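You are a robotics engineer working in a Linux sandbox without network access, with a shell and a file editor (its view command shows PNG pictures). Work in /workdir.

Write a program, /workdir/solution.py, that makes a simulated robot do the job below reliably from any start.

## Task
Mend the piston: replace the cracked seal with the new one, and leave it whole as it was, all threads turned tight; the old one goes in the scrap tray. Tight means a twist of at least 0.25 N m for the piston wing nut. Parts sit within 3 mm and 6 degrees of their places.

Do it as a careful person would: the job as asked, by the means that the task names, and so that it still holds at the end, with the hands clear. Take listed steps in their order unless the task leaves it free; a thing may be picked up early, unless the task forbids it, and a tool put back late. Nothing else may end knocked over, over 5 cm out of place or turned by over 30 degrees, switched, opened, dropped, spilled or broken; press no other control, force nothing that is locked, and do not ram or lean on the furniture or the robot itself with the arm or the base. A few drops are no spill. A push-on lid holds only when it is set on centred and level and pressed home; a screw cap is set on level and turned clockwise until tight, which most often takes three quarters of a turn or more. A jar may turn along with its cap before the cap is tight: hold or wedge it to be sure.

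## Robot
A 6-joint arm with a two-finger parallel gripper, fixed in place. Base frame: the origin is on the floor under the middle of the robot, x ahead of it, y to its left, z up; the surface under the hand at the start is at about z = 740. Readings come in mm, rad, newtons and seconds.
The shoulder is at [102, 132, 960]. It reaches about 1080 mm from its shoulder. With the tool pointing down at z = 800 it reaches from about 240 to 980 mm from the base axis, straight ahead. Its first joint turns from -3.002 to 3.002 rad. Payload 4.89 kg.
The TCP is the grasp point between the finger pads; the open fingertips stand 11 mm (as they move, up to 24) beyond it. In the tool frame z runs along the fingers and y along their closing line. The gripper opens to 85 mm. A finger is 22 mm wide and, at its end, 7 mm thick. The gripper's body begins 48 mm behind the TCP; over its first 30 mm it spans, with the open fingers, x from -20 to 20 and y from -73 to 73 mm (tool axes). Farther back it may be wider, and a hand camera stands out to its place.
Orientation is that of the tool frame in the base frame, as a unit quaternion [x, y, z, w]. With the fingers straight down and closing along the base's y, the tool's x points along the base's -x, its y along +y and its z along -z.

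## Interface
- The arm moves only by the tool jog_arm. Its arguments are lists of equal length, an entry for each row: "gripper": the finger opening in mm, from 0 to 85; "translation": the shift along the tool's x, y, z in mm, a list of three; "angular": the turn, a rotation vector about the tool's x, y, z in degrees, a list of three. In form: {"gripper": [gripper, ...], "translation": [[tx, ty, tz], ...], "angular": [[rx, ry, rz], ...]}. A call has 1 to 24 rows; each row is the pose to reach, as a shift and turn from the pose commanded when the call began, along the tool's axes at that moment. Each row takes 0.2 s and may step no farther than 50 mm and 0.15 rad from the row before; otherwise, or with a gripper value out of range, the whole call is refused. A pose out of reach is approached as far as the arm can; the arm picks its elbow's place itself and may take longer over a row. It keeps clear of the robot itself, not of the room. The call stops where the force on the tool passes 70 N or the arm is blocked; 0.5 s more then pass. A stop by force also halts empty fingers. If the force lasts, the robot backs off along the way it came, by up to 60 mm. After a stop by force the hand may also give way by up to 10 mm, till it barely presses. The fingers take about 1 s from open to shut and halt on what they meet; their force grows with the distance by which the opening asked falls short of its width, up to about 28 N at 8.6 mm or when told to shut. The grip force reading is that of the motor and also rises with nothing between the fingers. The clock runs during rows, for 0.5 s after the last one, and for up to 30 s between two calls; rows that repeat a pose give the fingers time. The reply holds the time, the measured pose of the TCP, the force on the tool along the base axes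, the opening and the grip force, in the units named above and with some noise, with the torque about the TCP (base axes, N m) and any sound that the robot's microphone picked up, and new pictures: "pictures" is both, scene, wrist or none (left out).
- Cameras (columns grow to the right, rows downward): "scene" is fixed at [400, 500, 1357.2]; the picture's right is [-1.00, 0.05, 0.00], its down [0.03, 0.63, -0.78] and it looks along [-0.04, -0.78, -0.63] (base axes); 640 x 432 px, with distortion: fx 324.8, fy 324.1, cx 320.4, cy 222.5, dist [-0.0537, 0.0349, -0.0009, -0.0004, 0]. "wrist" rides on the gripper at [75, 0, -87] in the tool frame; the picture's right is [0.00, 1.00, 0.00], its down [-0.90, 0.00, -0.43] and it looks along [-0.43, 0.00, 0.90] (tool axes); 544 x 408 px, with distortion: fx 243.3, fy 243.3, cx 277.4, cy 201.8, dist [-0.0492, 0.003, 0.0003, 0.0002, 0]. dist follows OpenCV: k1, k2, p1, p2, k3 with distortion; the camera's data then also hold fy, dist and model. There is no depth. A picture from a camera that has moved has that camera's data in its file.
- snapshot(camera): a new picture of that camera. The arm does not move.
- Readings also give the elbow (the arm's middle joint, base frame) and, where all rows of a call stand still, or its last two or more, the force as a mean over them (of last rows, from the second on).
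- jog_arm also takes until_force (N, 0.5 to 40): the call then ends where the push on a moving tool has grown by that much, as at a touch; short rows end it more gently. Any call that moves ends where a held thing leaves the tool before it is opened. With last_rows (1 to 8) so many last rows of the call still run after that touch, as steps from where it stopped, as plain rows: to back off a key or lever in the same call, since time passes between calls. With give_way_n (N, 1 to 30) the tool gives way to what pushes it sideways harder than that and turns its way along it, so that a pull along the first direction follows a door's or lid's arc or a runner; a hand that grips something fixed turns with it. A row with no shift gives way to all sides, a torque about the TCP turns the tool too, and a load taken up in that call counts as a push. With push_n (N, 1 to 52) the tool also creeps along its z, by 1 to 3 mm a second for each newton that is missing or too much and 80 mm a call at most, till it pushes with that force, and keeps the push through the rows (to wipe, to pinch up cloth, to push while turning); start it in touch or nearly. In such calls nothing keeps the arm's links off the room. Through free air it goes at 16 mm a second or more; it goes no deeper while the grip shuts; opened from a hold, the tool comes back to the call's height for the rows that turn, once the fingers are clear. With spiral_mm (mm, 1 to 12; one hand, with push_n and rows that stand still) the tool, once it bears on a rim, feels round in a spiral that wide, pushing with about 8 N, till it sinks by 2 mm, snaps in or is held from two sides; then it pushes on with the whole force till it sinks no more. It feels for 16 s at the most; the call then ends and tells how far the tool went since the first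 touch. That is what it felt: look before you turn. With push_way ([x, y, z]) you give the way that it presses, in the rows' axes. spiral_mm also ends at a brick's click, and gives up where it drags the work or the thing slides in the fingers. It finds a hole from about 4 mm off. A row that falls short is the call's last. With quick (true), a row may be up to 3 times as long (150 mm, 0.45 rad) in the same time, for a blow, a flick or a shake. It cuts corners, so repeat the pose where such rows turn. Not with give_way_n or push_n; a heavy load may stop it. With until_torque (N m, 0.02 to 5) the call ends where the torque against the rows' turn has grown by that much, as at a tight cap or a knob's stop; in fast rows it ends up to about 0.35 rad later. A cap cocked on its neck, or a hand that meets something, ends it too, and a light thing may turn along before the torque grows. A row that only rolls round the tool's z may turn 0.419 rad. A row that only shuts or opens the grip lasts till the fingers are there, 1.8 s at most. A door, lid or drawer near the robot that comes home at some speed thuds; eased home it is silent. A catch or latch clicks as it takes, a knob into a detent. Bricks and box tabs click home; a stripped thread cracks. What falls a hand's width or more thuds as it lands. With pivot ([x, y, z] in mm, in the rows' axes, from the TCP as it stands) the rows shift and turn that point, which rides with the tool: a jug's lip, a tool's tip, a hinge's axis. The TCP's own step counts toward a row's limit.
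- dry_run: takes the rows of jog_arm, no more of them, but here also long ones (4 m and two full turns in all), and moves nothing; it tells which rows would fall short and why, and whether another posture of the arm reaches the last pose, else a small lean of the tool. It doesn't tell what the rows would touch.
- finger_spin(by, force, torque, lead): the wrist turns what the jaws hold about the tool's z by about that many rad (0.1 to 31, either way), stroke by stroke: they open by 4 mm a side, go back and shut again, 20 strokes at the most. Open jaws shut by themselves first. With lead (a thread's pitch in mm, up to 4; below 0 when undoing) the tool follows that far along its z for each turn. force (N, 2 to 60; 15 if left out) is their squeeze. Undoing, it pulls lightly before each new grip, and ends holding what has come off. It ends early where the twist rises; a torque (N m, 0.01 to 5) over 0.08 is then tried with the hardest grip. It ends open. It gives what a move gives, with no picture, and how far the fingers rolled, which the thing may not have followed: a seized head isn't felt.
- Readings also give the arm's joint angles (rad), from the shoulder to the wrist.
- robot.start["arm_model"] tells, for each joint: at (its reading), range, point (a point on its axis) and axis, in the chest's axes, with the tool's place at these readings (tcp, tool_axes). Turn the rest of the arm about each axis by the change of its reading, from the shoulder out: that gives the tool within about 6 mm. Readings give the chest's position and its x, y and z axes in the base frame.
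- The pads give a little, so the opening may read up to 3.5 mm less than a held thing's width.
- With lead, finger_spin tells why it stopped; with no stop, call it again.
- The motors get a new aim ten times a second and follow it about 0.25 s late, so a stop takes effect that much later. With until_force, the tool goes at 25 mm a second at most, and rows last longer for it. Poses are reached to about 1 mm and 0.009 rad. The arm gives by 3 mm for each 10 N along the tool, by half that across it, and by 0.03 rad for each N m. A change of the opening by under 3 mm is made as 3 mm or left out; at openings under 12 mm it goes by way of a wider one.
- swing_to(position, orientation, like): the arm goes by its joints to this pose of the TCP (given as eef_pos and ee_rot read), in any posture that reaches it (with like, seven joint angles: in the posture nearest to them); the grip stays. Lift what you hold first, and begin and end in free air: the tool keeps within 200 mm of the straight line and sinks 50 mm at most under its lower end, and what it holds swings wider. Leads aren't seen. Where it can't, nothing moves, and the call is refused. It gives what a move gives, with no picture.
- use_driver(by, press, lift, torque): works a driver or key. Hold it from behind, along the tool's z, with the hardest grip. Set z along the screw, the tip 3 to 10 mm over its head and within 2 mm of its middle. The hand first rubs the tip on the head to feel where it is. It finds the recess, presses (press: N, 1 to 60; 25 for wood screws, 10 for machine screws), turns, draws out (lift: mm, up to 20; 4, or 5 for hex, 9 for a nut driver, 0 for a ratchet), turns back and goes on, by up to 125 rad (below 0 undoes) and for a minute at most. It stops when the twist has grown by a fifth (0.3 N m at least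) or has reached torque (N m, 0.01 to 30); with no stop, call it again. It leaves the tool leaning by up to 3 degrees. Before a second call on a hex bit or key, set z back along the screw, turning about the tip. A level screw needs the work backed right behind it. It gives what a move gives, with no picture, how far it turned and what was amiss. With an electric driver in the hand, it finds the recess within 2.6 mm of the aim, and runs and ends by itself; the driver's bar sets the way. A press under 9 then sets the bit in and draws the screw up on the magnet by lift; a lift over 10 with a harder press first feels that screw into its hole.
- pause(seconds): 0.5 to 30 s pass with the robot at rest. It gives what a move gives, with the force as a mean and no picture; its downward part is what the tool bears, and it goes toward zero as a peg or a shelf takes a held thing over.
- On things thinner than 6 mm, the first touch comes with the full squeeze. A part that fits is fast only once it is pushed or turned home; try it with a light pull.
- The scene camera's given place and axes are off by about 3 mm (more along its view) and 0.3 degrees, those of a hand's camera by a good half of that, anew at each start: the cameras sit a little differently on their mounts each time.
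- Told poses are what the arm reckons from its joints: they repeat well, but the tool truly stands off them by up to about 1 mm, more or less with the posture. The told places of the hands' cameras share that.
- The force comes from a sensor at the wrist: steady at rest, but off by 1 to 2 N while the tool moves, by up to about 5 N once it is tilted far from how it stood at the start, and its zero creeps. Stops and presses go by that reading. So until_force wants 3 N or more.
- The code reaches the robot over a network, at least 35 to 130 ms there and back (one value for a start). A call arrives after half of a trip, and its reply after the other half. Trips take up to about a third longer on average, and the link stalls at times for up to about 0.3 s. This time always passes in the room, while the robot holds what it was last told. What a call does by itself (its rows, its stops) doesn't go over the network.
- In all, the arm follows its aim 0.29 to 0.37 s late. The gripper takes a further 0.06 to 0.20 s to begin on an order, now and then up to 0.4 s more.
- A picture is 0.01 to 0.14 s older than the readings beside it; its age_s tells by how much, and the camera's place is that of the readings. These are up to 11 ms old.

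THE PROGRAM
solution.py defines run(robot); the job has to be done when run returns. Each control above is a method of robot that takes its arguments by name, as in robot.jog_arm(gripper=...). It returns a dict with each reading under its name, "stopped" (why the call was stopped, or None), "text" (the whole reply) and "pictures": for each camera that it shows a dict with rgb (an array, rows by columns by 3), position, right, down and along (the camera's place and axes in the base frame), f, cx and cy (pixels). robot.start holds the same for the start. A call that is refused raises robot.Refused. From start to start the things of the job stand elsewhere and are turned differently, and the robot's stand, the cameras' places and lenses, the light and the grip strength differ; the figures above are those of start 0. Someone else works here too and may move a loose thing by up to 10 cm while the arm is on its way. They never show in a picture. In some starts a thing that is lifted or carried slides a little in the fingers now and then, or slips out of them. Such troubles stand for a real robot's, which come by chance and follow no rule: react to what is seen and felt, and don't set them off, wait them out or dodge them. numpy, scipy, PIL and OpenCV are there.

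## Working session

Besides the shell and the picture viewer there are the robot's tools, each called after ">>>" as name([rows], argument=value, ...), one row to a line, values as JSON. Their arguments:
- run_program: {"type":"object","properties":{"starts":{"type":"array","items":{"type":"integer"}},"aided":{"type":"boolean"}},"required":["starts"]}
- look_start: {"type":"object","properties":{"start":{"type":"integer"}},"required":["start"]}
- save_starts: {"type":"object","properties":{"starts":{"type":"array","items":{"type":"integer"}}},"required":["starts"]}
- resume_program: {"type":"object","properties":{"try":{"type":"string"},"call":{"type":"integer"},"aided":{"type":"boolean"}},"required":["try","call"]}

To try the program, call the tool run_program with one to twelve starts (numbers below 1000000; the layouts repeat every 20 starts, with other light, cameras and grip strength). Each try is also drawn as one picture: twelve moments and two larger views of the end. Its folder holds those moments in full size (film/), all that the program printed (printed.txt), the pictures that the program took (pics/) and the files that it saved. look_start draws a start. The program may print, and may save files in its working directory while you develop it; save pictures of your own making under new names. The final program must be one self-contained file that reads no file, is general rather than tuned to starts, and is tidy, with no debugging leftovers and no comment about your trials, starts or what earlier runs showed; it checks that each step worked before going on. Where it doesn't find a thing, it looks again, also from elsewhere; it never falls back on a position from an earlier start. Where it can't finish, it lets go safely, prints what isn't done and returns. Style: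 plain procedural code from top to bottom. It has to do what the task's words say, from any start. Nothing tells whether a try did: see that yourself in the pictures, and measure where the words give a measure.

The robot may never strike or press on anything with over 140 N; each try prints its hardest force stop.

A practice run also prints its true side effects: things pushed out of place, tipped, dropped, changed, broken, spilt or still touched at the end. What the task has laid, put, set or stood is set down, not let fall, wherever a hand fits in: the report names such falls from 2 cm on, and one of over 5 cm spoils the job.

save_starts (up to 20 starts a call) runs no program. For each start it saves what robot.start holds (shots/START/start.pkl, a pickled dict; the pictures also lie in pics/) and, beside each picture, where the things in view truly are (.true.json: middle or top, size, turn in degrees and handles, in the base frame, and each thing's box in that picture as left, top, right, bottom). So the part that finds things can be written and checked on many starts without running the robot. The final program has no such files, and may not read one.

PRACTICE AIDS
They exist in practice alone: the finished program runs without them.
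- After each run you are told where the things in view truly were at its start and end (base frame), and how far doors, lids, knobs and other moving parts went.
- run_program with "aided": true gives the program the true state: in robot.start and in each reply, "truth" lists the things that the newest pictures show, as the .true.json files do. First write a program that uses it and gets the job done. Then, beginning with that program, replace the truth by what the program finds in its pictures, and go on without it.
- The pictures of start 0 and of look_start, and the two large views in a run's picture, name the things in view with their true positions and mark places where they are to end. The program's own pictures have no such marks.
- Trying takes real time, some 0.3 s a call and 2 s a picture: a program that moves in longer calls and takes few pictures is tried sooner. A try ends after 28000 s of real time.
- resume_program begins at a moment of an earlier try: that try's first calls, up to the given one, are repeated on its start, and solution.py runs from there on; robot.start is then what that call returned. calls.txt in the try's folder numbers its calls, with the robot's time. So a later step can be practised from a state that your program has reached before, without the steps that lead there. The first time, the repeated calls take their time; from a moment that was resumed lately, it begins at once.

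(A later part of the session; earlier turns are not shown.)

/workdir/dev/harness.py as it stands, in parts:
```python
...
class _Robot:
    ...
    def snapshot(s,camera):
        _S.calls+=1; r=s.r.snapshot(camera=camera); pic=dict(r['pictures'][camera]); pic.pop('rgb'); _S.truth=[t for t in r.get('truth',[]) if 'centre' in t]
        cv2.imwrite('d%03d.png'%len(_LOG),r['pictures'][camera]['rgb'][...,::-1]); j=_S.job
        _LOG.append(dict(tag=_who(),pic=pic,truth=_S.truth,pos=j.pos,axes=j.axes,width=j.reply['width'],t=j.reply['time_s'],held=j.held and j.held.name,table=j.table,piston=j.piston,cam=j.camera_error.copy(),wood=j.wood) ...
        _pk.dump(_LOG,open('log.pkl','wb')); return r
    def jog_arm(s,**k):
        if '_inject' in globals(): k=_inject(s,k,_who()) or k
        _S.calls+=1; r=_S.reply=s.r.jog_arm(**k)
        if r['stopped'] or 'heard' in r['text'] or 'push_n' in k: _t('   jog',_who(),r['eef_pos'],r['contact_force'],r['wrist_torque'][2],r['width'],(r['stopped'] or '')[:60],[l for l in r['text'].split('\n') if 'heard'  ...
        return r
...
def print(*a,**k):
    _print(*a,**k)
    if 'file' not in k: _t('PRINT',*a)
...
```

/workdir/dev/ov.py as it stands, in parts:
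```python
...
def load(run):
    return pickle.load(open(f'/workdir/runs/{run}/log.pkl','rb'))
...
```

>>> run_program(starts=[100,101,102,103,104,105,106,107,108,109,112,117])

```text
start 100: the program ran to its end; ended at 653 s after 340 calls; force stops 0; side effects: none; picture: runs/028_start100/film.png
truly, at the start (base frame, mm): seal middle [492.0, 13.0, 747.0], turned 137.0 degrees; piston spacer middle [600.0, -150.0, 841.0], turned -90.0 degrees; seal middle [600.0, -150.0, 850.0], turned -90.0 degrees; brass follower middle [600.0, -150.0, 862.0], turned -90.0 degrees; piston wing nut middle [600.0, -150.0, 878.0], turned -90.0 degrees; cracked seal middle [600.0, -150.0, 822.0], turned -90.0 degrees; scrap top [493.0, -247.0, 744.0], turned -113.0 degrees; lettered back board middle [625.0, -592.0, 794.0], turned 0.0 degrees; post knob middle [470.0, -595.0, 753.0], turned -90.0 degrees; scrap tray middle [493.0, -247.0, 753.0], turned -113.0 degrees; sloping side board middle [625.0, -630.0, 785.0], turned 0.0 degrees; post knob middle [470.0, -655.0, 753.0], turned -90.0 degrees
truly, at the end (base frame, mm): seal middle [601.0, -151.0, 822.0], turned 122.0 degrees; piston spacer middle [600.0, -150.0, 841.0], turned -91.0 degrees; seal middle [601.0, -150.0, 850.0], turned -90.0 degrees; brass follower middle [600.0, -150.0, 862.0], turned -91.0 degrees; piston wing nut middle [600.0, -150.0, 878.0], turned 88.0 degrees; cracked seal middle [495.0, -245.0, 751.0], turned -125.0 degrees; scrap top [493.0, -247.0, 744.0], turned -113.0 degrees; scrap tray middle [493.0, -247.0, 753.0], turned -113.0 degrees; lettered back board middle [625.0, -592.0, 794.0], turned 0.0 degrees; post knob middle [470.0, -595.0, 753.0], turned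 -90.0 degrees
The piston is mended.

start 101: the program ran to its end; ended at 751 s after 387 calls; force stops 0; side effects: none; picture: runs/028_start101/film.png
truly, at the start (base frame, mm): seal middle [567.0, -44.0, 747.0], turned -150.0 degrees; piston spacer middle [650.0, -150.0, 841.0], turned -90.0 degrees; seal middle [650.0, -150.0, 850.0], turned -90.0 degrees; brass follower middle [650.0, -150.0, 862.0], turned -90.0 degrees; piston wing nut middle [650.0, -150.0, 878.0], turned -90.0 degrees; cracked seal middle [650.0, -150.0, 822.0], turned -90.0 degrees; scrap top [715.0, -238.0, 744.0], turned -118.0 degrees
truly, at the end (base frame, mm): seal middle [651.0, -150.0, 822.0], turned 169.0 degrees; piston spacer middle [651.0, -150.0, 841.0], turned -68.0 degrees; seal middle [650.0, -150.0, 850.0], turned -90.0 degrees; brass follower middle [651.0, -150.0, 862.0], turned -110.0 degrees; piston wing nut middle [650.0, -150.0, 878.0], turned 90.0 degrees; cracked seal middle [716.0, -236.0, 751.0], turned -130.0 degrees; scrap top [715.0, -238.0, 744.0], turned -118.0 degrees; scrap tray middle [715.0, -238.0, 753.0], turned -118.0 degrees; pump piston leaflet middle [949.0, -233.0, 873.0], turned -93.0 degrees; lettered back board middle [675.0, -592.0, 794.0], turned 0.0 degrees
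Trying again: the follower slipped out of the fingers.
Trying again: the spacer slipped out of the fingers.
The piston is mended.

start 102: the program ran to its end; ended at 646 s after 335 calls; force stops 0; side effects: none; picture: runs/028_start102/film.png
truly, at the start (base frame, mm): seal middle [713.0, 49.0, 747.0], turned -22.0 degrees; piston spacer middle [800.0, -150.0, 841.0], turned -90.0 degrees; seal middle [800.0, -150.0, 850.0], turned -90.0 degrees; brass follower middle [800.0, -150.0, 862.0], turned -90.0 degrees; piston wing nut middle [800.0, -150.0, 878.0], turned -90.0 degrees; cracked seal middle [800.0, -150.0, 822.0], turned -90.0 degrees; scrap top [863.0, -308.0, 744.0], turned -112.0 degrees
truly, at the end (base frame, mm): seal middle [800.0, -150.0, 822.0], turned -37.0 degrees; piston spacer middle [800.0, -151.0, 841.0], turned -91.0 degrees; seal middle [800.0, -151.0, 850.0], turned -90.0 degrees; brass follower middle [800.0, -151.0, 862.0], turned -98.0 degrees; piston wing nut middle [800.0, -150.0, 878.0], turned 88.0 degrees; cracked seal middle [865.0, -308.0, 751.0], turned -121.0 degrees; scrap top [863.0, -308.0, 744.0], turned -112.0 degrees; scrap tray middle [863.0, -308.0, 753.0], turned -112.0 degrees; pump piston leaflet middle [1116.0, -277.0, 873.0], turned -101.0 degrees; lettered back board middle [825.0, -592.0, 794.0], turned 0.0 degrees; sloping side board middle [825.0, -630.0, 785.0], turned 0.0 degrees; board holder middle [825.0, -630.0, 754.0], turned 0.0 degrees; sloping side board middle [825.0, -668.0, 785.0], turned 0.0 degrees; post knob middle [670.0, -595.0, 753.0], turned -90.0 degrees
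The piston is mended.

start 103: the program ran to its end; ended at 780 s after 387 calls; force stops 0; side effects: none; picture: runs/028_start103/film.png
truly, at the start (base frame, mm): seal middle [524.0, -94.0, 747.0], turned -144.0 degrees; piston spacer middle [600.0, -200.0, 841.0], turned -90.0 degrees; seal middle [600.0, -200.0, 850.0], turned -90.0 degrees; brass follower middle [600.0, -200.0, 862.0], turned -90.0 degrees; piston wing nut middle [600.0, -200.0, 878.0], turned -90.0 degrees; cracked seal middle [600.0, -200.0, 822.0], turned -90.0 degrees; scrap top [707.0, -224.0, 744.0], turned -101.0 degrees
truly, at the end (base frame, mm): seal middle [601.0, -201.0, 822.0], turned -153.0 degrees; piston spacer middle [600.0, -200.0, 841.0], turned -78.0 degrees; seal middle [601.0, -200.0, 850.0], turned -90.0 degrees; brass follower middle [601.0, -200.0, 862.0], turned -90.0 degrees; piston wing nut middle [600.0, -200.0, 878.0], turned -91.0 degrees; cracked seal middle [709.0, -222.0, 751.0], turned -95.0 degrees; scrap top [707.0, -224.0, 744.0], turned -101.0 degrees; scrap tray middle [707.0, -224.0, 753.0], turned -101.0 degrees; pump piston leaflet middle [933.0, -242.0, 873.0], turned -93.0 degrees
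Trying again: the wing nut slipped out of the fingers.
The piston is mended.

start 104: the program ran to its end; ended at 706 s after 354 calls; force stops 0; side effects: none; picture: runs/028_start104/film.png
truly, at the start (base frame, mm): seal middle [664.0, -264.0, 747.0], turned 67.0 degrees; piston spacer middle [700.0, -150.0, 841.0], turned -90.0 degrees; seal middle [700.0, -150.0, 850.0], turned -90.0 degrees; brass follower middle [700.0, -150.0, 862.0], turned -90.0 degrees; piston wing nut middle [700.0, -150.0, 878.0], turned -90.0 degrees; cracked seal middle [700.0, -150.0, 822.0], turned -90.0 degrees; scrap top [693.0, 29.0, 744.0], turned 115.0 degrees
truly, at the end (base frame, mm): seal middle [700.0, -150.0, 822.0], turned 102.0 degrees; piston spacer middle [700.0, -150.0, 841.0], turned -100.0 degrees; seal middle [701.0, -151.0, 850.0], turned -88.0 degrees; brass follower middle [701.0, -150.0, 862.0], turned -92.0 degrees; piston wing nut middle [700.0, -150.0, 878.0], turned 92.0 degrees; cracked seal middle [694.0, 30.0, 751.0], turned -75.0 degrees; scrap top [693.0, 29.0, 744.0], turned 115.0 degrees; scrap tray middle [693.0, 29.0, 753.0], turned 115.0 degrees; pump piston leaflet middle [996.0, -196.0, 873.0], turned -100.0 degrees
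Trying again: the seal is no longer where it was.
The piston is mended.

start 105: the program ran to its end; ended at 729 s after 364 calls; force stops 0; side effects: none; picture: runs/028_start105/film.png
truly, at the start (base frame, mm): seal middle [640.0, -178.0, 747.0], turned 34.0 degrees; piston spacer middle [700.0, -150.0, 841.0], turned -90.0 degrees; seal middle [700.0, -150.0, 850.0], turned -90.0 degrees; brass follower middle [700.0, -150.0, 862.0], turned -90.0 degrees; piston wing nut middle [700.0, -150.0, 878.0], turned -90.0 degrees; cracked seal middle [700.0, -150.0, 822.0], turned -90.0 degrees; scrap top [782.0, -198.0, 744.0], turned -93.0 degrees
truly, at the end (base frame, mm): seal middle [701.0, -150.0, 822.0], turned -19.0 degrees; piston spacer middle [700.0, -151.0, 841.0], turned -90.0 degrees; seal middle [700.0, -150.0, 850.0], turned -108.0 degrees; brass follower middle [700.0, -150.0, 862.0], turned -95.0 degrees; piston wing nut middle [700.0, -150.0, 878.0], turned 89.0 degrees; cracked seal middle [784.0, -197.0, 751.0], turned -33.0 degrees; scrap top [782.0, -198.0, 744.0], turned -93.0 degrees; scrap tray middle [782.0, -198.0, 753.0], turned -93.0 degrees; pump piston leaflet middle [1010.0, -225.0, 873.0], turned -108.0 degrees
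The piston is mended.

start 106: the program ran to its end; ended at 780 s after 407 calls; force stops 0; side effects: none; picture: runs/028_start106/film.png
truly, at the start (base frame, mm): seal middle [570.0, 4.0, 747.0], turned -75.0 degrees; piston spacer middle [650.0, -100.0, 841.0], turned -90.0 degrees; seal middle [650.0, -100.0, 850.0], turned -90.0 degrees; brass follower middle [650.0, -100.0, 862.0], turned -90.0 degrees; piston wing nut middle [650.0, -100.0, 878.0], turned -90.0 degrees; cracked seal middle [650.0, -100.0, 822.0], turned -90.0 degrees; scrap top [749.0, -223.0, 744.0], turned -103.0 degrees; lettered back board middle [675.0, -542.0, 794.0], turned 0.0 degrees; post knob middle [520.0, -545.0, 753.0], turned -90.0 degrees; scrap tray middle [749.0, -223.0, 753.0], turned -103.0 degrees; sloping side board middle [675.0, -580.0, 785.0], turned 0.0 degrees; post knob middle [520.0, -605.0, 753.0], turned -90.0 degrees
truly, at the end (base frame, mm): seal middle [650.0, -100.0, 822.0], turned -107.0 degrees; piston spacer middle [650.0, -101.0, 841.0], turned -88.0 degrees; seal middle [650.0, -101.0, 850.0], turned -91.0 degrees; brass follower middle [651.0, -100.0, 862.0], turned -98.0 degrees; piston wing nut middle [650.0, -100.0, 878.0], turned 82.0 degrees; cracked seal middle [751.0, -222.0, 751.0], turned -40.0 degrees; scrap top [749.0, -223.0, 744.0], turned -103.0 degrees; scrap tray middle [749.0, -223.0, 753.0], turned -103.0 degrees; pump piston leaflet middle [988.0, -168.0, 873.0], turned -82.0 degrees; lettered back board middle [675.0, -542.0, 794.0], turned 0.0 degrees; sloping side board middle [675.0, -580.0, 785.0], turned 0.0 degrees
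Trying again: the wing nut slipped out of the fingers.
Trying again: the spacer slipped out of the fingers.
Trying again: the spacer slipped out of the fingers.
The piston is mended.

start 107: the program ran to its end; ended at 711 s after 336 calls; force stops 0; side effects: none; picture: runs/028_start107/film.png
truly, at the start (base frame, mm): seal middle [554.0, 57.0, 747.0], turned 23.0 degrees; piston spacer middle [600.0, -50.0, 841.0], turned -90.0 degrees; seal middle [600.0, -50.0, 850.0], turned -90.0 degrees; brass follower middle [600.0, -50.0, 862.0], turned -90.0 degrees; piston wing nut middle [600.0, -50.0, 878.0], turned -90.0 degrees; cracked seal middle [600.0, -50.0, 822.0], turned -90.0 degrees; scrap top [694.0, -229.0, 744.0], turned -57.0 degrees
truly, at the end (base frame, mm): seal middle [601.0, -51.0, 822.0], turned 12.0 degrees; piston spacer middle [601.0, -51.0, 841.0], turned -92.0 degrees; seal middle [601.0, -51.0, 850.0], turned -79.0 degrees; brass follower middle [600.0, -51.0, 862.0], turned -93.0 degrees; piston wing nut middle [600.0, -50.0, 878.0], turned -90.0 degrees; cracked seal middle [696.0, -227.0, 751.0], turned -1.0 degrees; scrap top [694.0, -229.0, 744.0], turned -57.0 degrees; scrap tray middle [694.0, -229.0, 753.0], turned -57.0 degrees; pump piston leaflet middle [912.0, -81.0, 873.0], turned -93.0 degrees; lettered back board middle [625.0, -492.0, 794.0], turned 0.0 degrees; sloping side board middle [625.0, -530.0, 785.0], turned 0.0 degrees; board holder middle [625.0, -530.0, 754.0], turned 0.0 degrees; sloping side board middle [625.0, -568.0, 785.0], turned 0.0 degrees; post knob middle [470.0, -495.0, 753.0], turned -90.0 degrees
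The piston is mended.

start 108: the program ran to its end; ended at 706 s after 340 calls; force stops 0; side effects: none; picture: runs/028_start108/film.png
truly, at the start (base frame, mm): seal middle [738.0, 101.0, 747.0], turned -144.0 degrees; piston spacer middle [800.0, -100.0, 841.0], turned -90.0 degrees; seal middle [800.0, -100.0, 850.0], turned -90.0 degrees; brass follower middle [800.0, -100.0, 862.0], turned -90.0 degrees; piston wing nut middle [800.0, -100.0, 878.0], turned -90.0 degrees; cracked seal middle [800.0, -100.0, 822.0], turned -90.0 degrees; scrap top [887.0, -253.0, 744.0], turned -96.0 degrees
truly, at the end (base frame, mm): seal middle [801.0, -100.0, 822.0], turned -160.0 degrees; piston spacer middle [801.0, -100.0, 841.0], turned -95.0 degrees; seal middle [801.0, -100.0, 850.0], turned -90.0 degrees; brass follower middle [801.0, -100.0, 862.0], turned -96.0 degrees; piston wing nut middle [800.0, -100.0, 878.0], turned 90.0 degrees; cracked seal middle [889.0, -250.0, 751.0], turned -110.0 degrees; scrap top [887.0, -253.0, 744.0], turned -96.0 degrees; scrap tray middle [887.0, -253.0, 753.0], turned -96.0 degrees; pump piston leaflet middle [1102.0, -198.0, 873.0], turned -79.0 degrees; lettered back board middle [825.0, -542.0, 794.0], turned 0.0 degrees; board holder middle [825.0, -580.0, 754.0], turned 0.0 degrees; sloping side board middle [825.0, -618.0, 785.0], turned 0.0 degrees
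The piston is mended.

start 109: the program ran to its end; ended at 696 s after 355 calls; force stops 0; side effects: none; picture: runs/028_start109/film.png
truly, at the start (base frame, mm): seal middle [738.0, 45.0, 747.0], turned -168.0 degrees; piston spacer middle [700.0, -150.0, 841.0], turned -90.0 degrees; seal middle [700.0, -150.0, 850.0], turned -90.0 degrees; brass follower middle [700.0, -150.0, 862.0], turned -90.0 degrees; piston wing nut middle [700.0, -150.0, 878.0], turned -90.0 degrees; cracked seal middle [700.0, -150.0, 822.0], turned -90.0 degrees; scrap top [596.0, -102.0, 744.0], turned -156.0 degrees; scrap tray middle [596.0, -102.0, 753.0], turned -156.0 degrees
truly, at the end (base frame, mm): seal middle [701.0, -150.0, 822.0], turned 176.0 degrees; piston spacer middle [700.0, -150.0, 841.0], turned -90.0 degrees; seal middle [701.0, -150.0, 850.0], turned -87.0 degrees; brass follower middle [700.0, -150.0, 862.0], turned -10.0 degrees; piston wing nut middle [700.0, -150.0, 878.0], turned 91.0 degrees; cracked seal middle [598.0, -100.0, 751.0], turned -84.0 degrees; scrap top [596.0, -102.0, 744.0], turned -156.0 degrees; scrap tray middle [596.0, -102.0, 753.0], turned -156.0 degrees
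Trying again: the wing nut is no longer where it was.
The piston is mended.

start 112: the program ran to its end; ended at 711 s after 362 calls; force stops 0; side effects: none; picture: runs/028_start112/film.png
truly, at the start (base frame, mm): seal middle [689.0, -89.0, 747.0], turned -126.0 degrees; piston spacer middle [750.0, -250.0, 841.0], turned -90.0 degrees; seal middle [750.0, -250.0, 850.0], turned -90.0 degrees; brass follower middle [750.0, -250.0, 862.0], turned -90.0 degrees; piston wing nut middle [750.0, -250.0, 878.0], turned -90.0 degrees; cracked seal middle [750.0, -250.0, 822.0], turned -90.0 degrees; scrap top [842.0, -345.0, 744.0], turned -79.0 degrees
truly, at the end (base frame, mm): seal middle [750.0, -251.0, 822.0], turned -137.0 degrees; piston spacer middle [750.0, -250.0, 841.0], turned -89.0 degrees; seal middle [751.0, -250.0, 850.0], turned -89.0 degrees; brass follower middle [750.0, -249.0, 862.0], turned -41.0 degrees; piston wing nut middle [750.0, -250.0, 878.0], turned 93.0 degrees; cracked seal middle [845.0, -344.0, 751.0], turned -82.0 degrees; scrap top [842.0, -345.0, 744.0], turned -79.0 degrees; scrap tray middle [842.0, -345.0, 753.0], turned -79.0 degrees; pump piston leaflet middle [1022.0, -238.0, 873.0], turned -91.0 degrees; lettered back board middle [775.0, -692.0, 794.0], turned 0.0 degrees
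Trying again: the follower is no longer where it was.
The piston is mended.

start 117: the program ran to its end; ended at 677 s after 334 calls; force stops 0; side effects: none; picture: runs/028_start117/film.png
truly, at the start (base frame, mm): seal middle [782.0, -61.0, 747.0], turned -27.0 degrees; piston spacer middle [800.0, -200.0, 841.0], turned -90.0 degrees; seal middle [800.0, -200.0, 850.0], turned -90.0 degrees; brass follower middle [800.0, -200.0, 862.0], turned -90.0 degrees; piston wing nut middle [800.0, -200.0, 878.0], turned -90.0 degrees; cracked seal middle [800.0, -200.0, 822.0], turned -90.0 degrees; scrap top [881.0, -268.0, 744.0], turned -112.0 degrees
truly, at the end (base frame, mm): seal middle [800.0, -201.0, 822.0], turned -52.0 degrees; piston spacer middle [801.0, -200.0, 841.0], turned -91.0 degrees; seal middle [800.0, -201.0, 850.0], turned -44.0 degrees; brass follower middle [800.0, -201.0, 862.0], turned -90.0 degrees; piston wing nut middle [800.0, -200.0, 878.0], turned 91.0 degrees; cracked seal middle [881.0, -266.0, 751.0], turned -47.0 degrees; scrap top [881.0, -268.0, 744.0], turned -112.0 degrees; scrap tray middle [881.0, -268.0, 753.0], turned -112.0 degrees; pump piston leaflet middle [1076.0, -189.0, 873.0], turned -89.0 degrees; lettered back board middle [825.0, -642.0, 794.0], turned 0.0 degrees
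The piston is mended.
```

```bash
cd /workdir; cmp solution.py dev/prog.py && cmp solution.py runs/028_start100/solution.py && echo same; ls runs/028_start106 runs/028_start106/film; ls runs/028_start106/pics | tail -6; python3 -c "
from PIL import Image; print(Image.open('runs/028_start106/film.png').size)"
```

```text
same
runs/028_start106:
calls.txt
film
film.png
pics
printed.txt
solution.py

runs/028_start106/film:
00_0s.png
01_21s.png
02_61s.png
03_91s.png
04_140s.png
05_179s.png
06_248s.png
07_309s.png
08_429s.png
09_533s.png
10_705s.png
11_780s.png
450_wrist.json
450_wrist.png
452_wrist.json
452_wrist.png
454_wrist.json
454_wrist.png
(1280, 1000)
```

View /workdir/runs/028_start106/film.png

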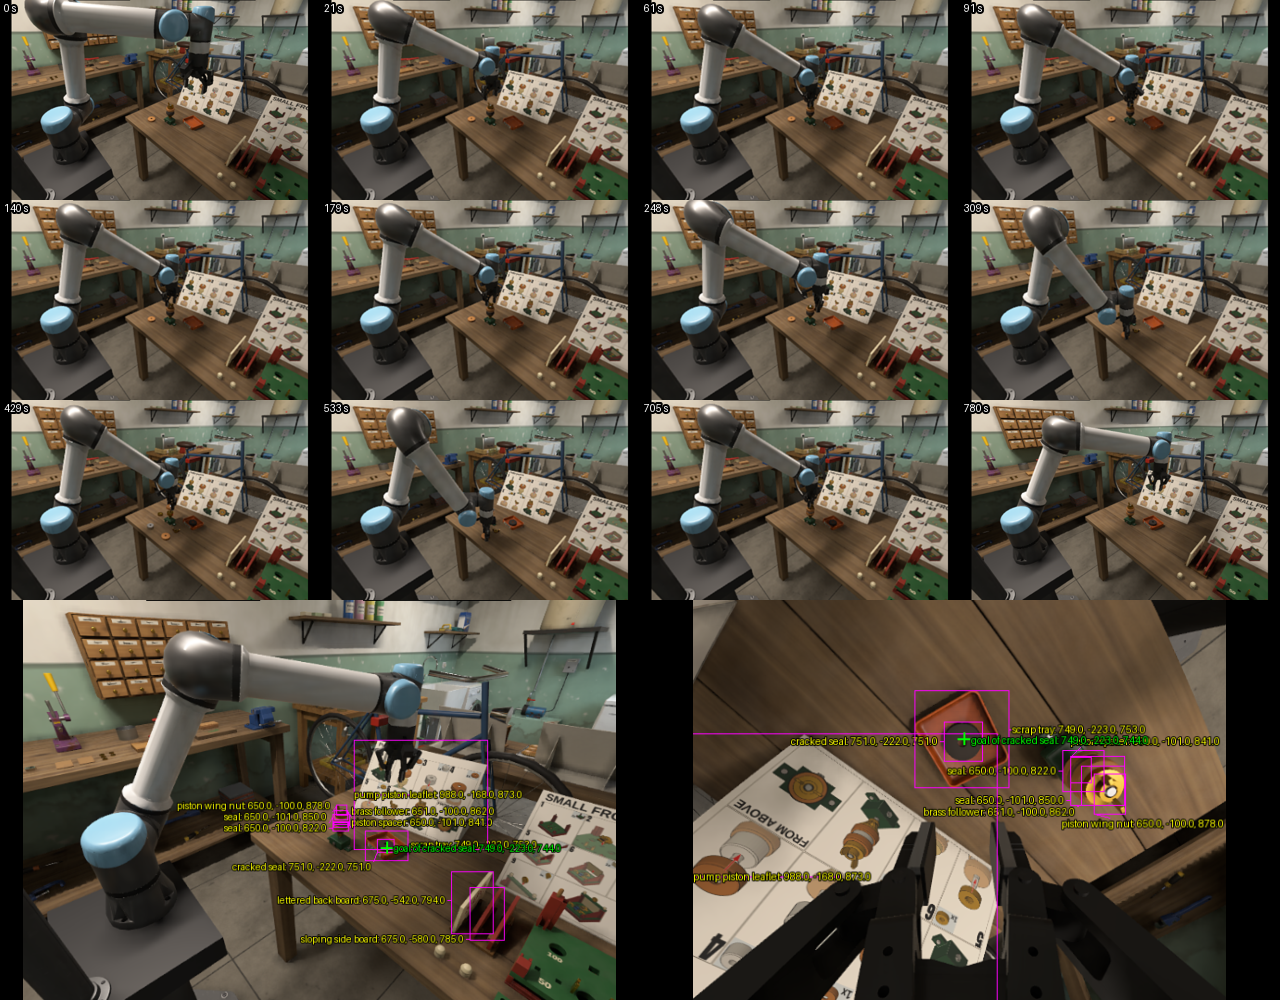

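```bash
cd /workdir; python3 - <<'E'
import glob,cv2,numpy as np,json,pickle
ims=[]
for d in sorted(glob.glob('runs/028_*')):
    p=sorted(glob.glob(d+'/pics/*_wrist.png'))
    a=cv2.imread(p[-7])[60:300,152:402]; b=cv2.imread(p[-2])[60:300,152:402]
    cv2.putText(a,d[-3:],(4,20),0,0.7,(255,255,255),2); ims.append(np.hstack([a,b]))
cv2.imwrite('a.png',np.vstack([np.hstack(ims[i:i+3]) for i in range(0,12,3)]))
for d in sorted(glob.glob('runs/025_*')):
    L=pickle.load(open(d+'/log.pkl','rb'))
    rz=[l.split("'rz': ")[1].split(',')[0] for l in open(d+'/trace.txt') if "'start_thread'] wing nut" in l]
    out=[]
    for l in L:
        t=[t for t in l['truth'] if 'wing nut' in t['name']]
        if t and ('start_thread' in l['tag'] or l['tag']=='find_on_rod<screw_on'):
            k=[k for k in t[0] if 'turn' in k or 'yaw' in k][0]
            hy=np.degrees(np.arctan2(l['axes'][1,0],l['axes'][0,0]))
            out.append((t[0][k], round((t[0][k]-hy+90)%180-90,1)) if 'start' in l['tag'] else t[0][k])
    print(d[9:],'fit rz',[round(np.degrees(float(x)),1) for x in rz],'true (turn, in hand), end',out)
E
```

```text
start10 fit rz [np.float64(-0.6)] true (turn, in hand), end [(93.0, np.float64(0.2)), 90.0]
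start11 fit rz [np.float64(0.6)] true (turn, in hand), end [(48.0, np.float64(0.6)), 45.0]
start13 fit rz [np.float64(0.6)] true (turn, in hand), end [(93.0, np.float64(0.7)), 90.0]
start14 fit rz [np.float64(0.6)] true (turn, in hand), end [(93.0, np.float64(0.9)), 91.0]
start15 fit rz [np.float64(0.6)] true (turn, in hand), end [(93.0, np.float64(0.7)), 86.0]
start16 fit rz [np.float64(-0.6)] true (turn, in hand), end [(92.0, np.float64(0.4)), 86.0]
start18 fit rz [np.float64(-0.6)] true (turn, in hand), end [(93.0, np.float64(0.4)), 89.0]
start19 fit rz [np.float64(0.0)] true (turn, in hand), end [(92.0, np.float64(0.1)), 66.0]
start40 fit rz [np.float64(-0.0)] true (turn, in hand), end [(92.0, np.float64(-0.4)), 89.0]
start41 fit rz [np.float64(0.6)] true (turn, in hand), end [(93.0, np.float64(0.2)), 96.0]
start42 fit rz [np.float64(0.0)] true (turn, in hand), end [(92.0, np.float64(0.1)), 87.0]
start43 fit rz [np.float64(0.0)] true (turn, in hand), end [(93.0, np.float64(0.1)), 91.0]
```

View /workdir/a.png

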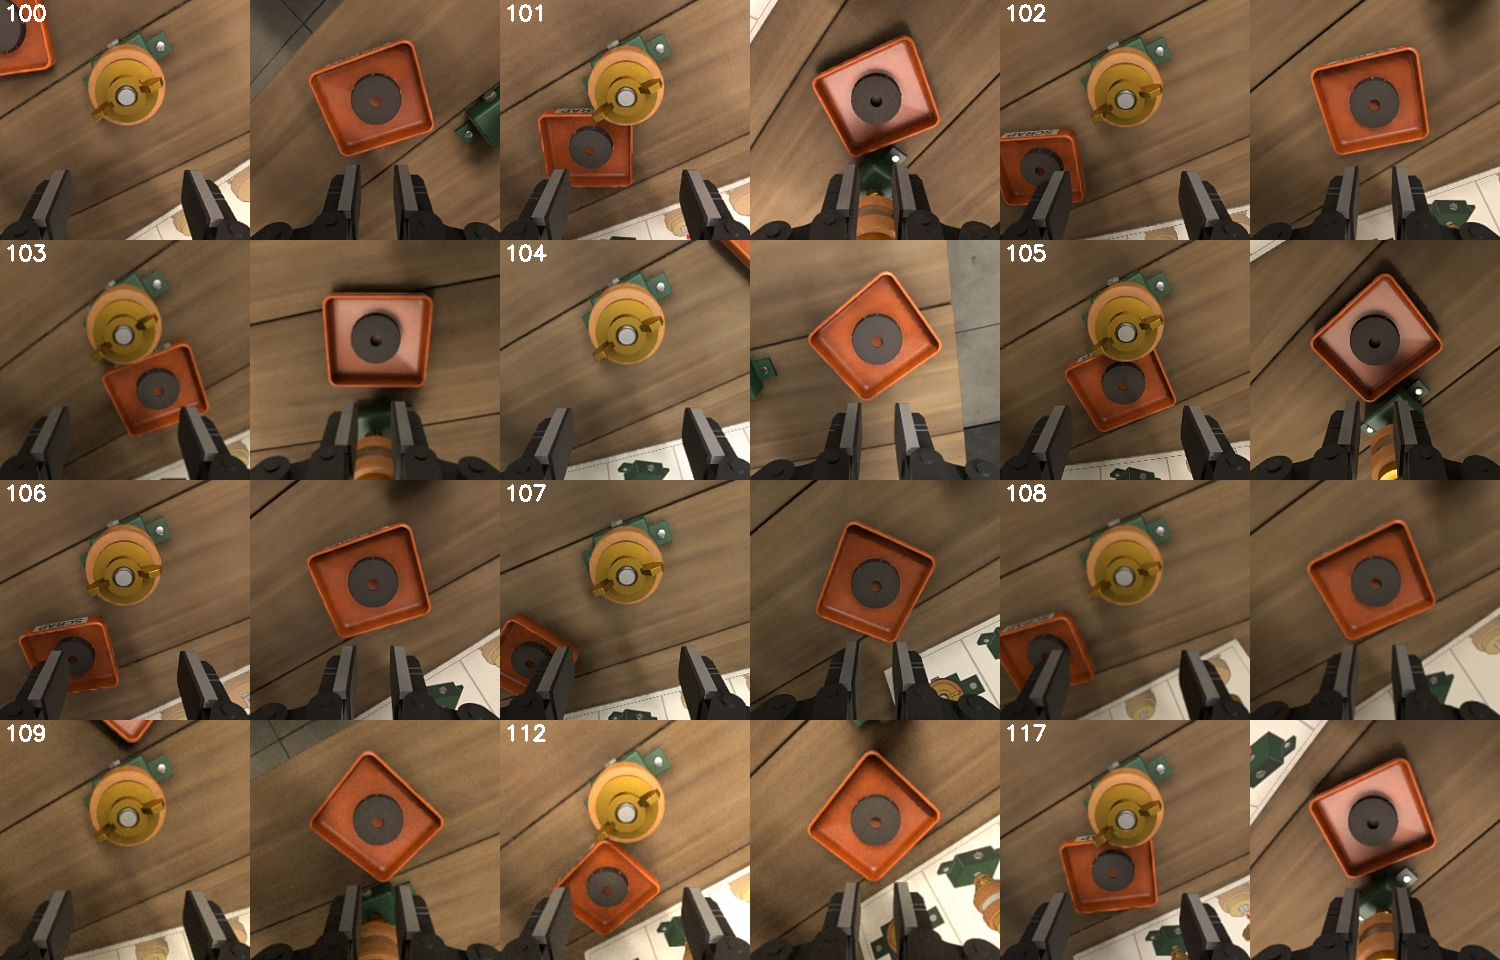

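```bash
cd /workdir; for s in 11 19 41; do echo == $s; d=runs/025_start$s; grep "find_on_rod'" $d/trace.txt | cut -c1-260; grep -E "jog (start_thread|screw_on)|on_thread" $d/trace.txt | tail -5 | cut -c1-200; python3 - <<E
import pickle
L=pickle.load(open('$d/log.pkl','rb'))
t=[t for l in L for t in l['truth'] if 'wing nut' in t['name']]
print(t[0]); print(t[-1])
E
done; tail -45 runs/028_start106/calls.txt | tr '\n' ';'
```

```text
== 11
  19.3 c15 p7 fit_part ['find_on_rod', 'measure_height'] wing nut {'place': [495.35, -635.02, 871.14], 'quality': 0.4, 'x': 0.2, 'y': 0.73, 'z': 0.81, 'rz': 0.78, 'colour': 1.0, 'found': True} ERR ([0.35, 0.98, 4.64], 0)
 669.9 c337 p43 fit_part ['find_on_rod', 'screw_on'] wing nut {'place': [495.1, -635.48, 868.0], 'quality': 0.41, 'x': -0.05, 'y': 0.28, 'z': -4.5, 'rz': 0.79, 'colour': 1.0, 'found': True} ERR ([0.1, 0.52, 1.5], 0)
 186.4 c89 p13 on_thread True [-0.5, -4.1, -10.3] 23.5
 195.5 c93 p13 on_thread False [-0.8, 0.0, -0.6] 23.5
 551.5 c292 p42    jog start_thread<screw_on [494.9, -636.2, 902.7] [-0.4, -0.3, 1.0] 0.01 23.5 stopped in row 6: the force on the tool changed by as much a []
 558.2 c294 p42 on_thread True [0.5, -6.2, -9.1] 23.5
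 660.1 c330 p42    jog screw_on [494.9, -636.2, 891.6] [-0.9, 0.0, 0.1] -0.16 23.5 stopped in row 8: the torque grew by the amount asked; the c []
{'name': 'piston wing nut', 'centre': [495.0, -636.0, 878.0], 'size': [48.0, 24.0, 23.0], 'yaw': -135.0, 'tilt': 0, 'foot_top_z': [867.0, 890.0]}
{'name': 'piston wing nut', 'centre': [495.0, -636.0, 878.0], 'size': [48.0, 24.0, 23.0], 'yaw': 46.0, 'tilt': 0, 'foot_top_z': [867.0, 890.0]}
== 19
  18.6 c15 p7 fit_part ['find_on_rod', 'measure_height'] wing nut {'place': [749.11, -249.42, 871.43], 'quality': 0.37, 'x': -1.27, 'y': 1.15, 'z': 2.59, 'rz': 1.56, 'colour': 1.0, 'found': True} ERR ([-0.89, 0.58, 4.93], 0)
 671.6 c334 p43 fit_part ['find_on_rod', 'screw_on'] wing nut {'place': [749.34, -249.72, 870.47], 'quality': 0.4, 'x': -1.04, 'y': 0.85, 'z': -2.73, 'rz': 1.16, 'colour': 1.0, 'found': True} ERR ([-0.66, 0.28, 3.97], 0)
 179.8 c87 p13 on_thread True [-2.0, 0.6, -10.9] 23.6
 189.2 c91 p13 on_thread False [0.8, 0.2, -0.6] 23.6
 551.9 c290 p42    jog start_thread<screw_on [749.7, -251.8, 903.6] [-0.2, -0.4, -3.0] 0.0 23.6 stopped in row 5: the force on the tool changed by as much a []
 558.8 c292 p42 on_thread True [-1.8, -0.8, -12.8] 23.2
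 663.2 c328 p42    jog screw_on [750.4, -250.4, 892.6] [1.7, 1.0, 0.2] -0.15 23.6 stopped in row 11: the torque grew by the amount asked; the  []
{'name': 'piston wing nut', 'centre': [750.0, -250.0, 878.0], 'size': [48.0, 24.0, 23.0], 'yaw': -90.0, 'tilt': 0, 'foot_top_z': [867.0, 890.0]}
{'name': 'piston wing nut', 'centre': [750.0, -250.0, 878.0], 'size': [48.0, 24.0, 23.0], 'yaw': 66.0, 'tilt': 0, 'foot_top_z': [867.0, 890.0]}
== 41
  18.5 c15 p7 fit_part ['find_on_rod', 'measure_height'] wing nut {'place': [649.42, -148.66, 872.07], 'quality': 0.39, 'x': -0.85, 'y': 1.01, 'z': 1.92, 'rz': 1.57, 'colour': 1.0, 'found': True} ERR ([-0.58, 1.34, 5.57], 0)
 668.1 c338 p43 fit_part ['find_on_rod', 'screw_on'] wing nut {'place': [649.33, -149.27, 869.23], 'quality': 0.34, 'x': -0.94, 'y': 0.41, 'z': -3.27, 'rz': -1.48, 'colour': 1.0, 'found': True} ERR ([-0.67, 0.73, 2.73], 0)
 178.8 c87 p13 on_thread True [1.1, -4.3, -10.5] 23.7
 188.1 c91 p13 on_thread False [-0.3, 0.8, -0.5] 23.7
 540.8 c288 p42    jog start_thread<screw_on [649.8, -151.3, 902.2] [0.4, 0.3, 1.0] -0.03 23.7 stopped in row 6: the force on the tool changed by as much a []
 547.6 c290 p42 on_thread True [-0.3, -2.7, -9.9] 23.7
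 650.3 c326 p42    jog screw_on [649.9, -149.8, 891.2] [-0.3, 1.0, 0.3] 0.0 22.3 stopped in row 7: the torque grew by the amount asked; the c []
{'name': 'piston wing nut', 'centre': [650.0, -150.0, 878.0], 'size': [48.0, 24.0, 23.0], 'yaw': -90.0, 'tilt': 0, 'foot_top_z': [867.0, 890.0]}
{'name': 'piston wing nut', 'centre': [650.0, -150.0, 878.0], 'size': [48.0, 24.0, 23.0], 'yaw': 96.0, 'tilt': 0, 'foot_top_z': [867.0, 890.0]}
363 693.3 s jog_arm;364 697.1 s jog_arm;365 700.8 s jog_arm;366 701.7 s jog_arm;367 705.5 s jog_arm;368 709.1 s jog_arm;369 710.0 s jog_arm;370 716.0 s jog_arm;371 719.8 s jog_arm;372 720.7 s jog_arm;373 723.7 s jog_arm;374 725.1 s jog_arm;375 726.5 s jog_arm;376 728.0 s jog_arm;377 729.5 s jog_arm;378 731.0 s jog_arm;379 732.4 s jog_arm;380 733.9 s jog_arm;381 735.3 s jog_arm;382 736.7 s jog_arm;383 738.4 s jog_arm;384 739.4 s jog_arm;385 741.8 s jog_arm;386 741.9 s snapshot;387 744.7 s jog_arm;388 746.6 s jog_arm;389 748.0 s jog_arm;390 751.6 s jog_arm;391 752.5 s jog_arm;392 753.7 s jog_arm;393 756.3 s jog_arm;394 756.4 s snapshot;395 759.8 s jog_arm;396 759.9 s snapshot;397 764.5 s jog_arm;398 766.7 s jog_arm;399 766.8 s snapshot;400 769.2 s jog_arm;401 769.2 s snapshot;402 772.1 s jog_arm;403 772.1 s snapshot;404 775.0 s jog_arm;405 775.0 s snapshot;406 779.1 s jog_arm;407 780.1 s jog_arm;
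```

```bash
cd /workdir; cat > solution.py <<'E'
def nut(robot):
    return [(t['centre'],t['yaw'],t['tilt']) for t in robot.snapshot(camera='wrist')['truth'] if 'wing nut' in t['name']]
def jog(robot,g,a,n=4):
    return robot.jog_arm(gripper=[g]*n,translation=[[0,0,0]]*n,angular=[[0,0,a]]*n,pictures='none')
def run(robot):
    print('last tightening step',robot.start['wrist_torque'][2],nut(robot))
    print('open',jog(robot,58,0)['wrist_torque'][2],nut(robot))
    print('shut',jog(robot,10,0)['wrist_torque'][2])
    for i in range(6):
        t=jog(robot,10,0.7)['wrist_torque'][2]; print(t,nut(robot))
        if t>0.45: break
    jog(robot,58,0)
    print([(t['name'],t['centre'],t['tilt']) for t in robot.snapshot(camera='wrist')['truth'] if 'tilt' in t and 'board' not in t['name']])
E
```

```text
(no output)
```

>>> resume_program(try="028_start106", call=382, aided=true)

```text
start 106: the program ran to its end; ended at 745 s after 8 calls; force stops 0; side effects: none; picture: runs/029_start106/film.png
truly, at the start (base frame, mm): seal middle [570.0, 4.0, 747.0], turned -75.0 degrees; piston spacer middle [650.0, -100.0, 841.0], turned -90.0 degrees; seal middle [650.0, -100.0, 850.0], turned -90.0 degrees; brass follower middle [650.0, -100.0, 862.0], turned -90.0 degrees; piston wing nut middle [650.0, -100.0, 878.0], turned -90.0 degrees; cracked seal middle [650.0, -100.0, 822.0], turned -90.0 degrees; scrap top [749.0, -223.0, 744.0], turned -103.0 degrees; lettered back board middle [675.0, -542.0, 794.0], turned 0.0 degrees; post knob middle [520.0, -545.0, 753.0], turned -90.0 degrees; scrap tray middle [749.0, -223.0, 753.0], turned -103.0 degrees; sloping side board middle [675.0, -580.0, 785.0], turned 0.0 degrees; post knob middle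 [520.0, -605.0, 753.0], turned -90.0 degrees
truly, at the end (base frame, mm): seal middle [650.0, -100.0, 822.0], turned -107.0 degrees; piston spacer middle [650.0, -101.0, 841.0], turned -88.0 degrees; seal middle [650.0, -101.0, 850.0], turned -91.0 degrees; brass follower middle [651.0, -100.0, 862.0], turned -98.0 degrees; piston wing nut middle [650.0, -100.0, 878.0], turned 82.0 degrees; cracked seal middle [751.0, -222.0, 751.0], turned -40.0 degrees; scrap top [749.0, -223.0, 744.0], turned -103.0 degrees; scrap tray middle [749.0, -223.0, 753.0], turned -103.0 degrees; pump piston leaflet middle [988.0, -168.0, 873.0], turned -82.0 degrees
last tightening step 0.81 [([650.0, -100.0, 878.0], 82.0, 0)]
open 0.01 [([650.0, -100.0, 878.0], 82.0, 0)]
shut 0.48
0.7 [([650.0, -100.0, 878.0], 82.0, 0)]
[('seal', [650.0, -100.0, 822.0], 0), ('piston spacer', [650.0, -101.0, 841.0], 0), ('seal', [650.0, -101.0, 850.0], 0), ('brass follower', [651.0, -100.0, 862.0], 0), ('piston wing nut', [650.0, -100.0, 878.0], 0), ('cracked seal', [751.0, -222.0, 751.0], 0), ('scrap tray', [749.0, -223.0, 753.0], 0), ('pump piston leaflet', [988.0, -168.0, 873.0], 0)]
```

```bash
cd /workdir; cp dev/prog.py solution.py; cmp solution.py runs/028_start100/solution.py && echo restored
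```

```text
restored
```

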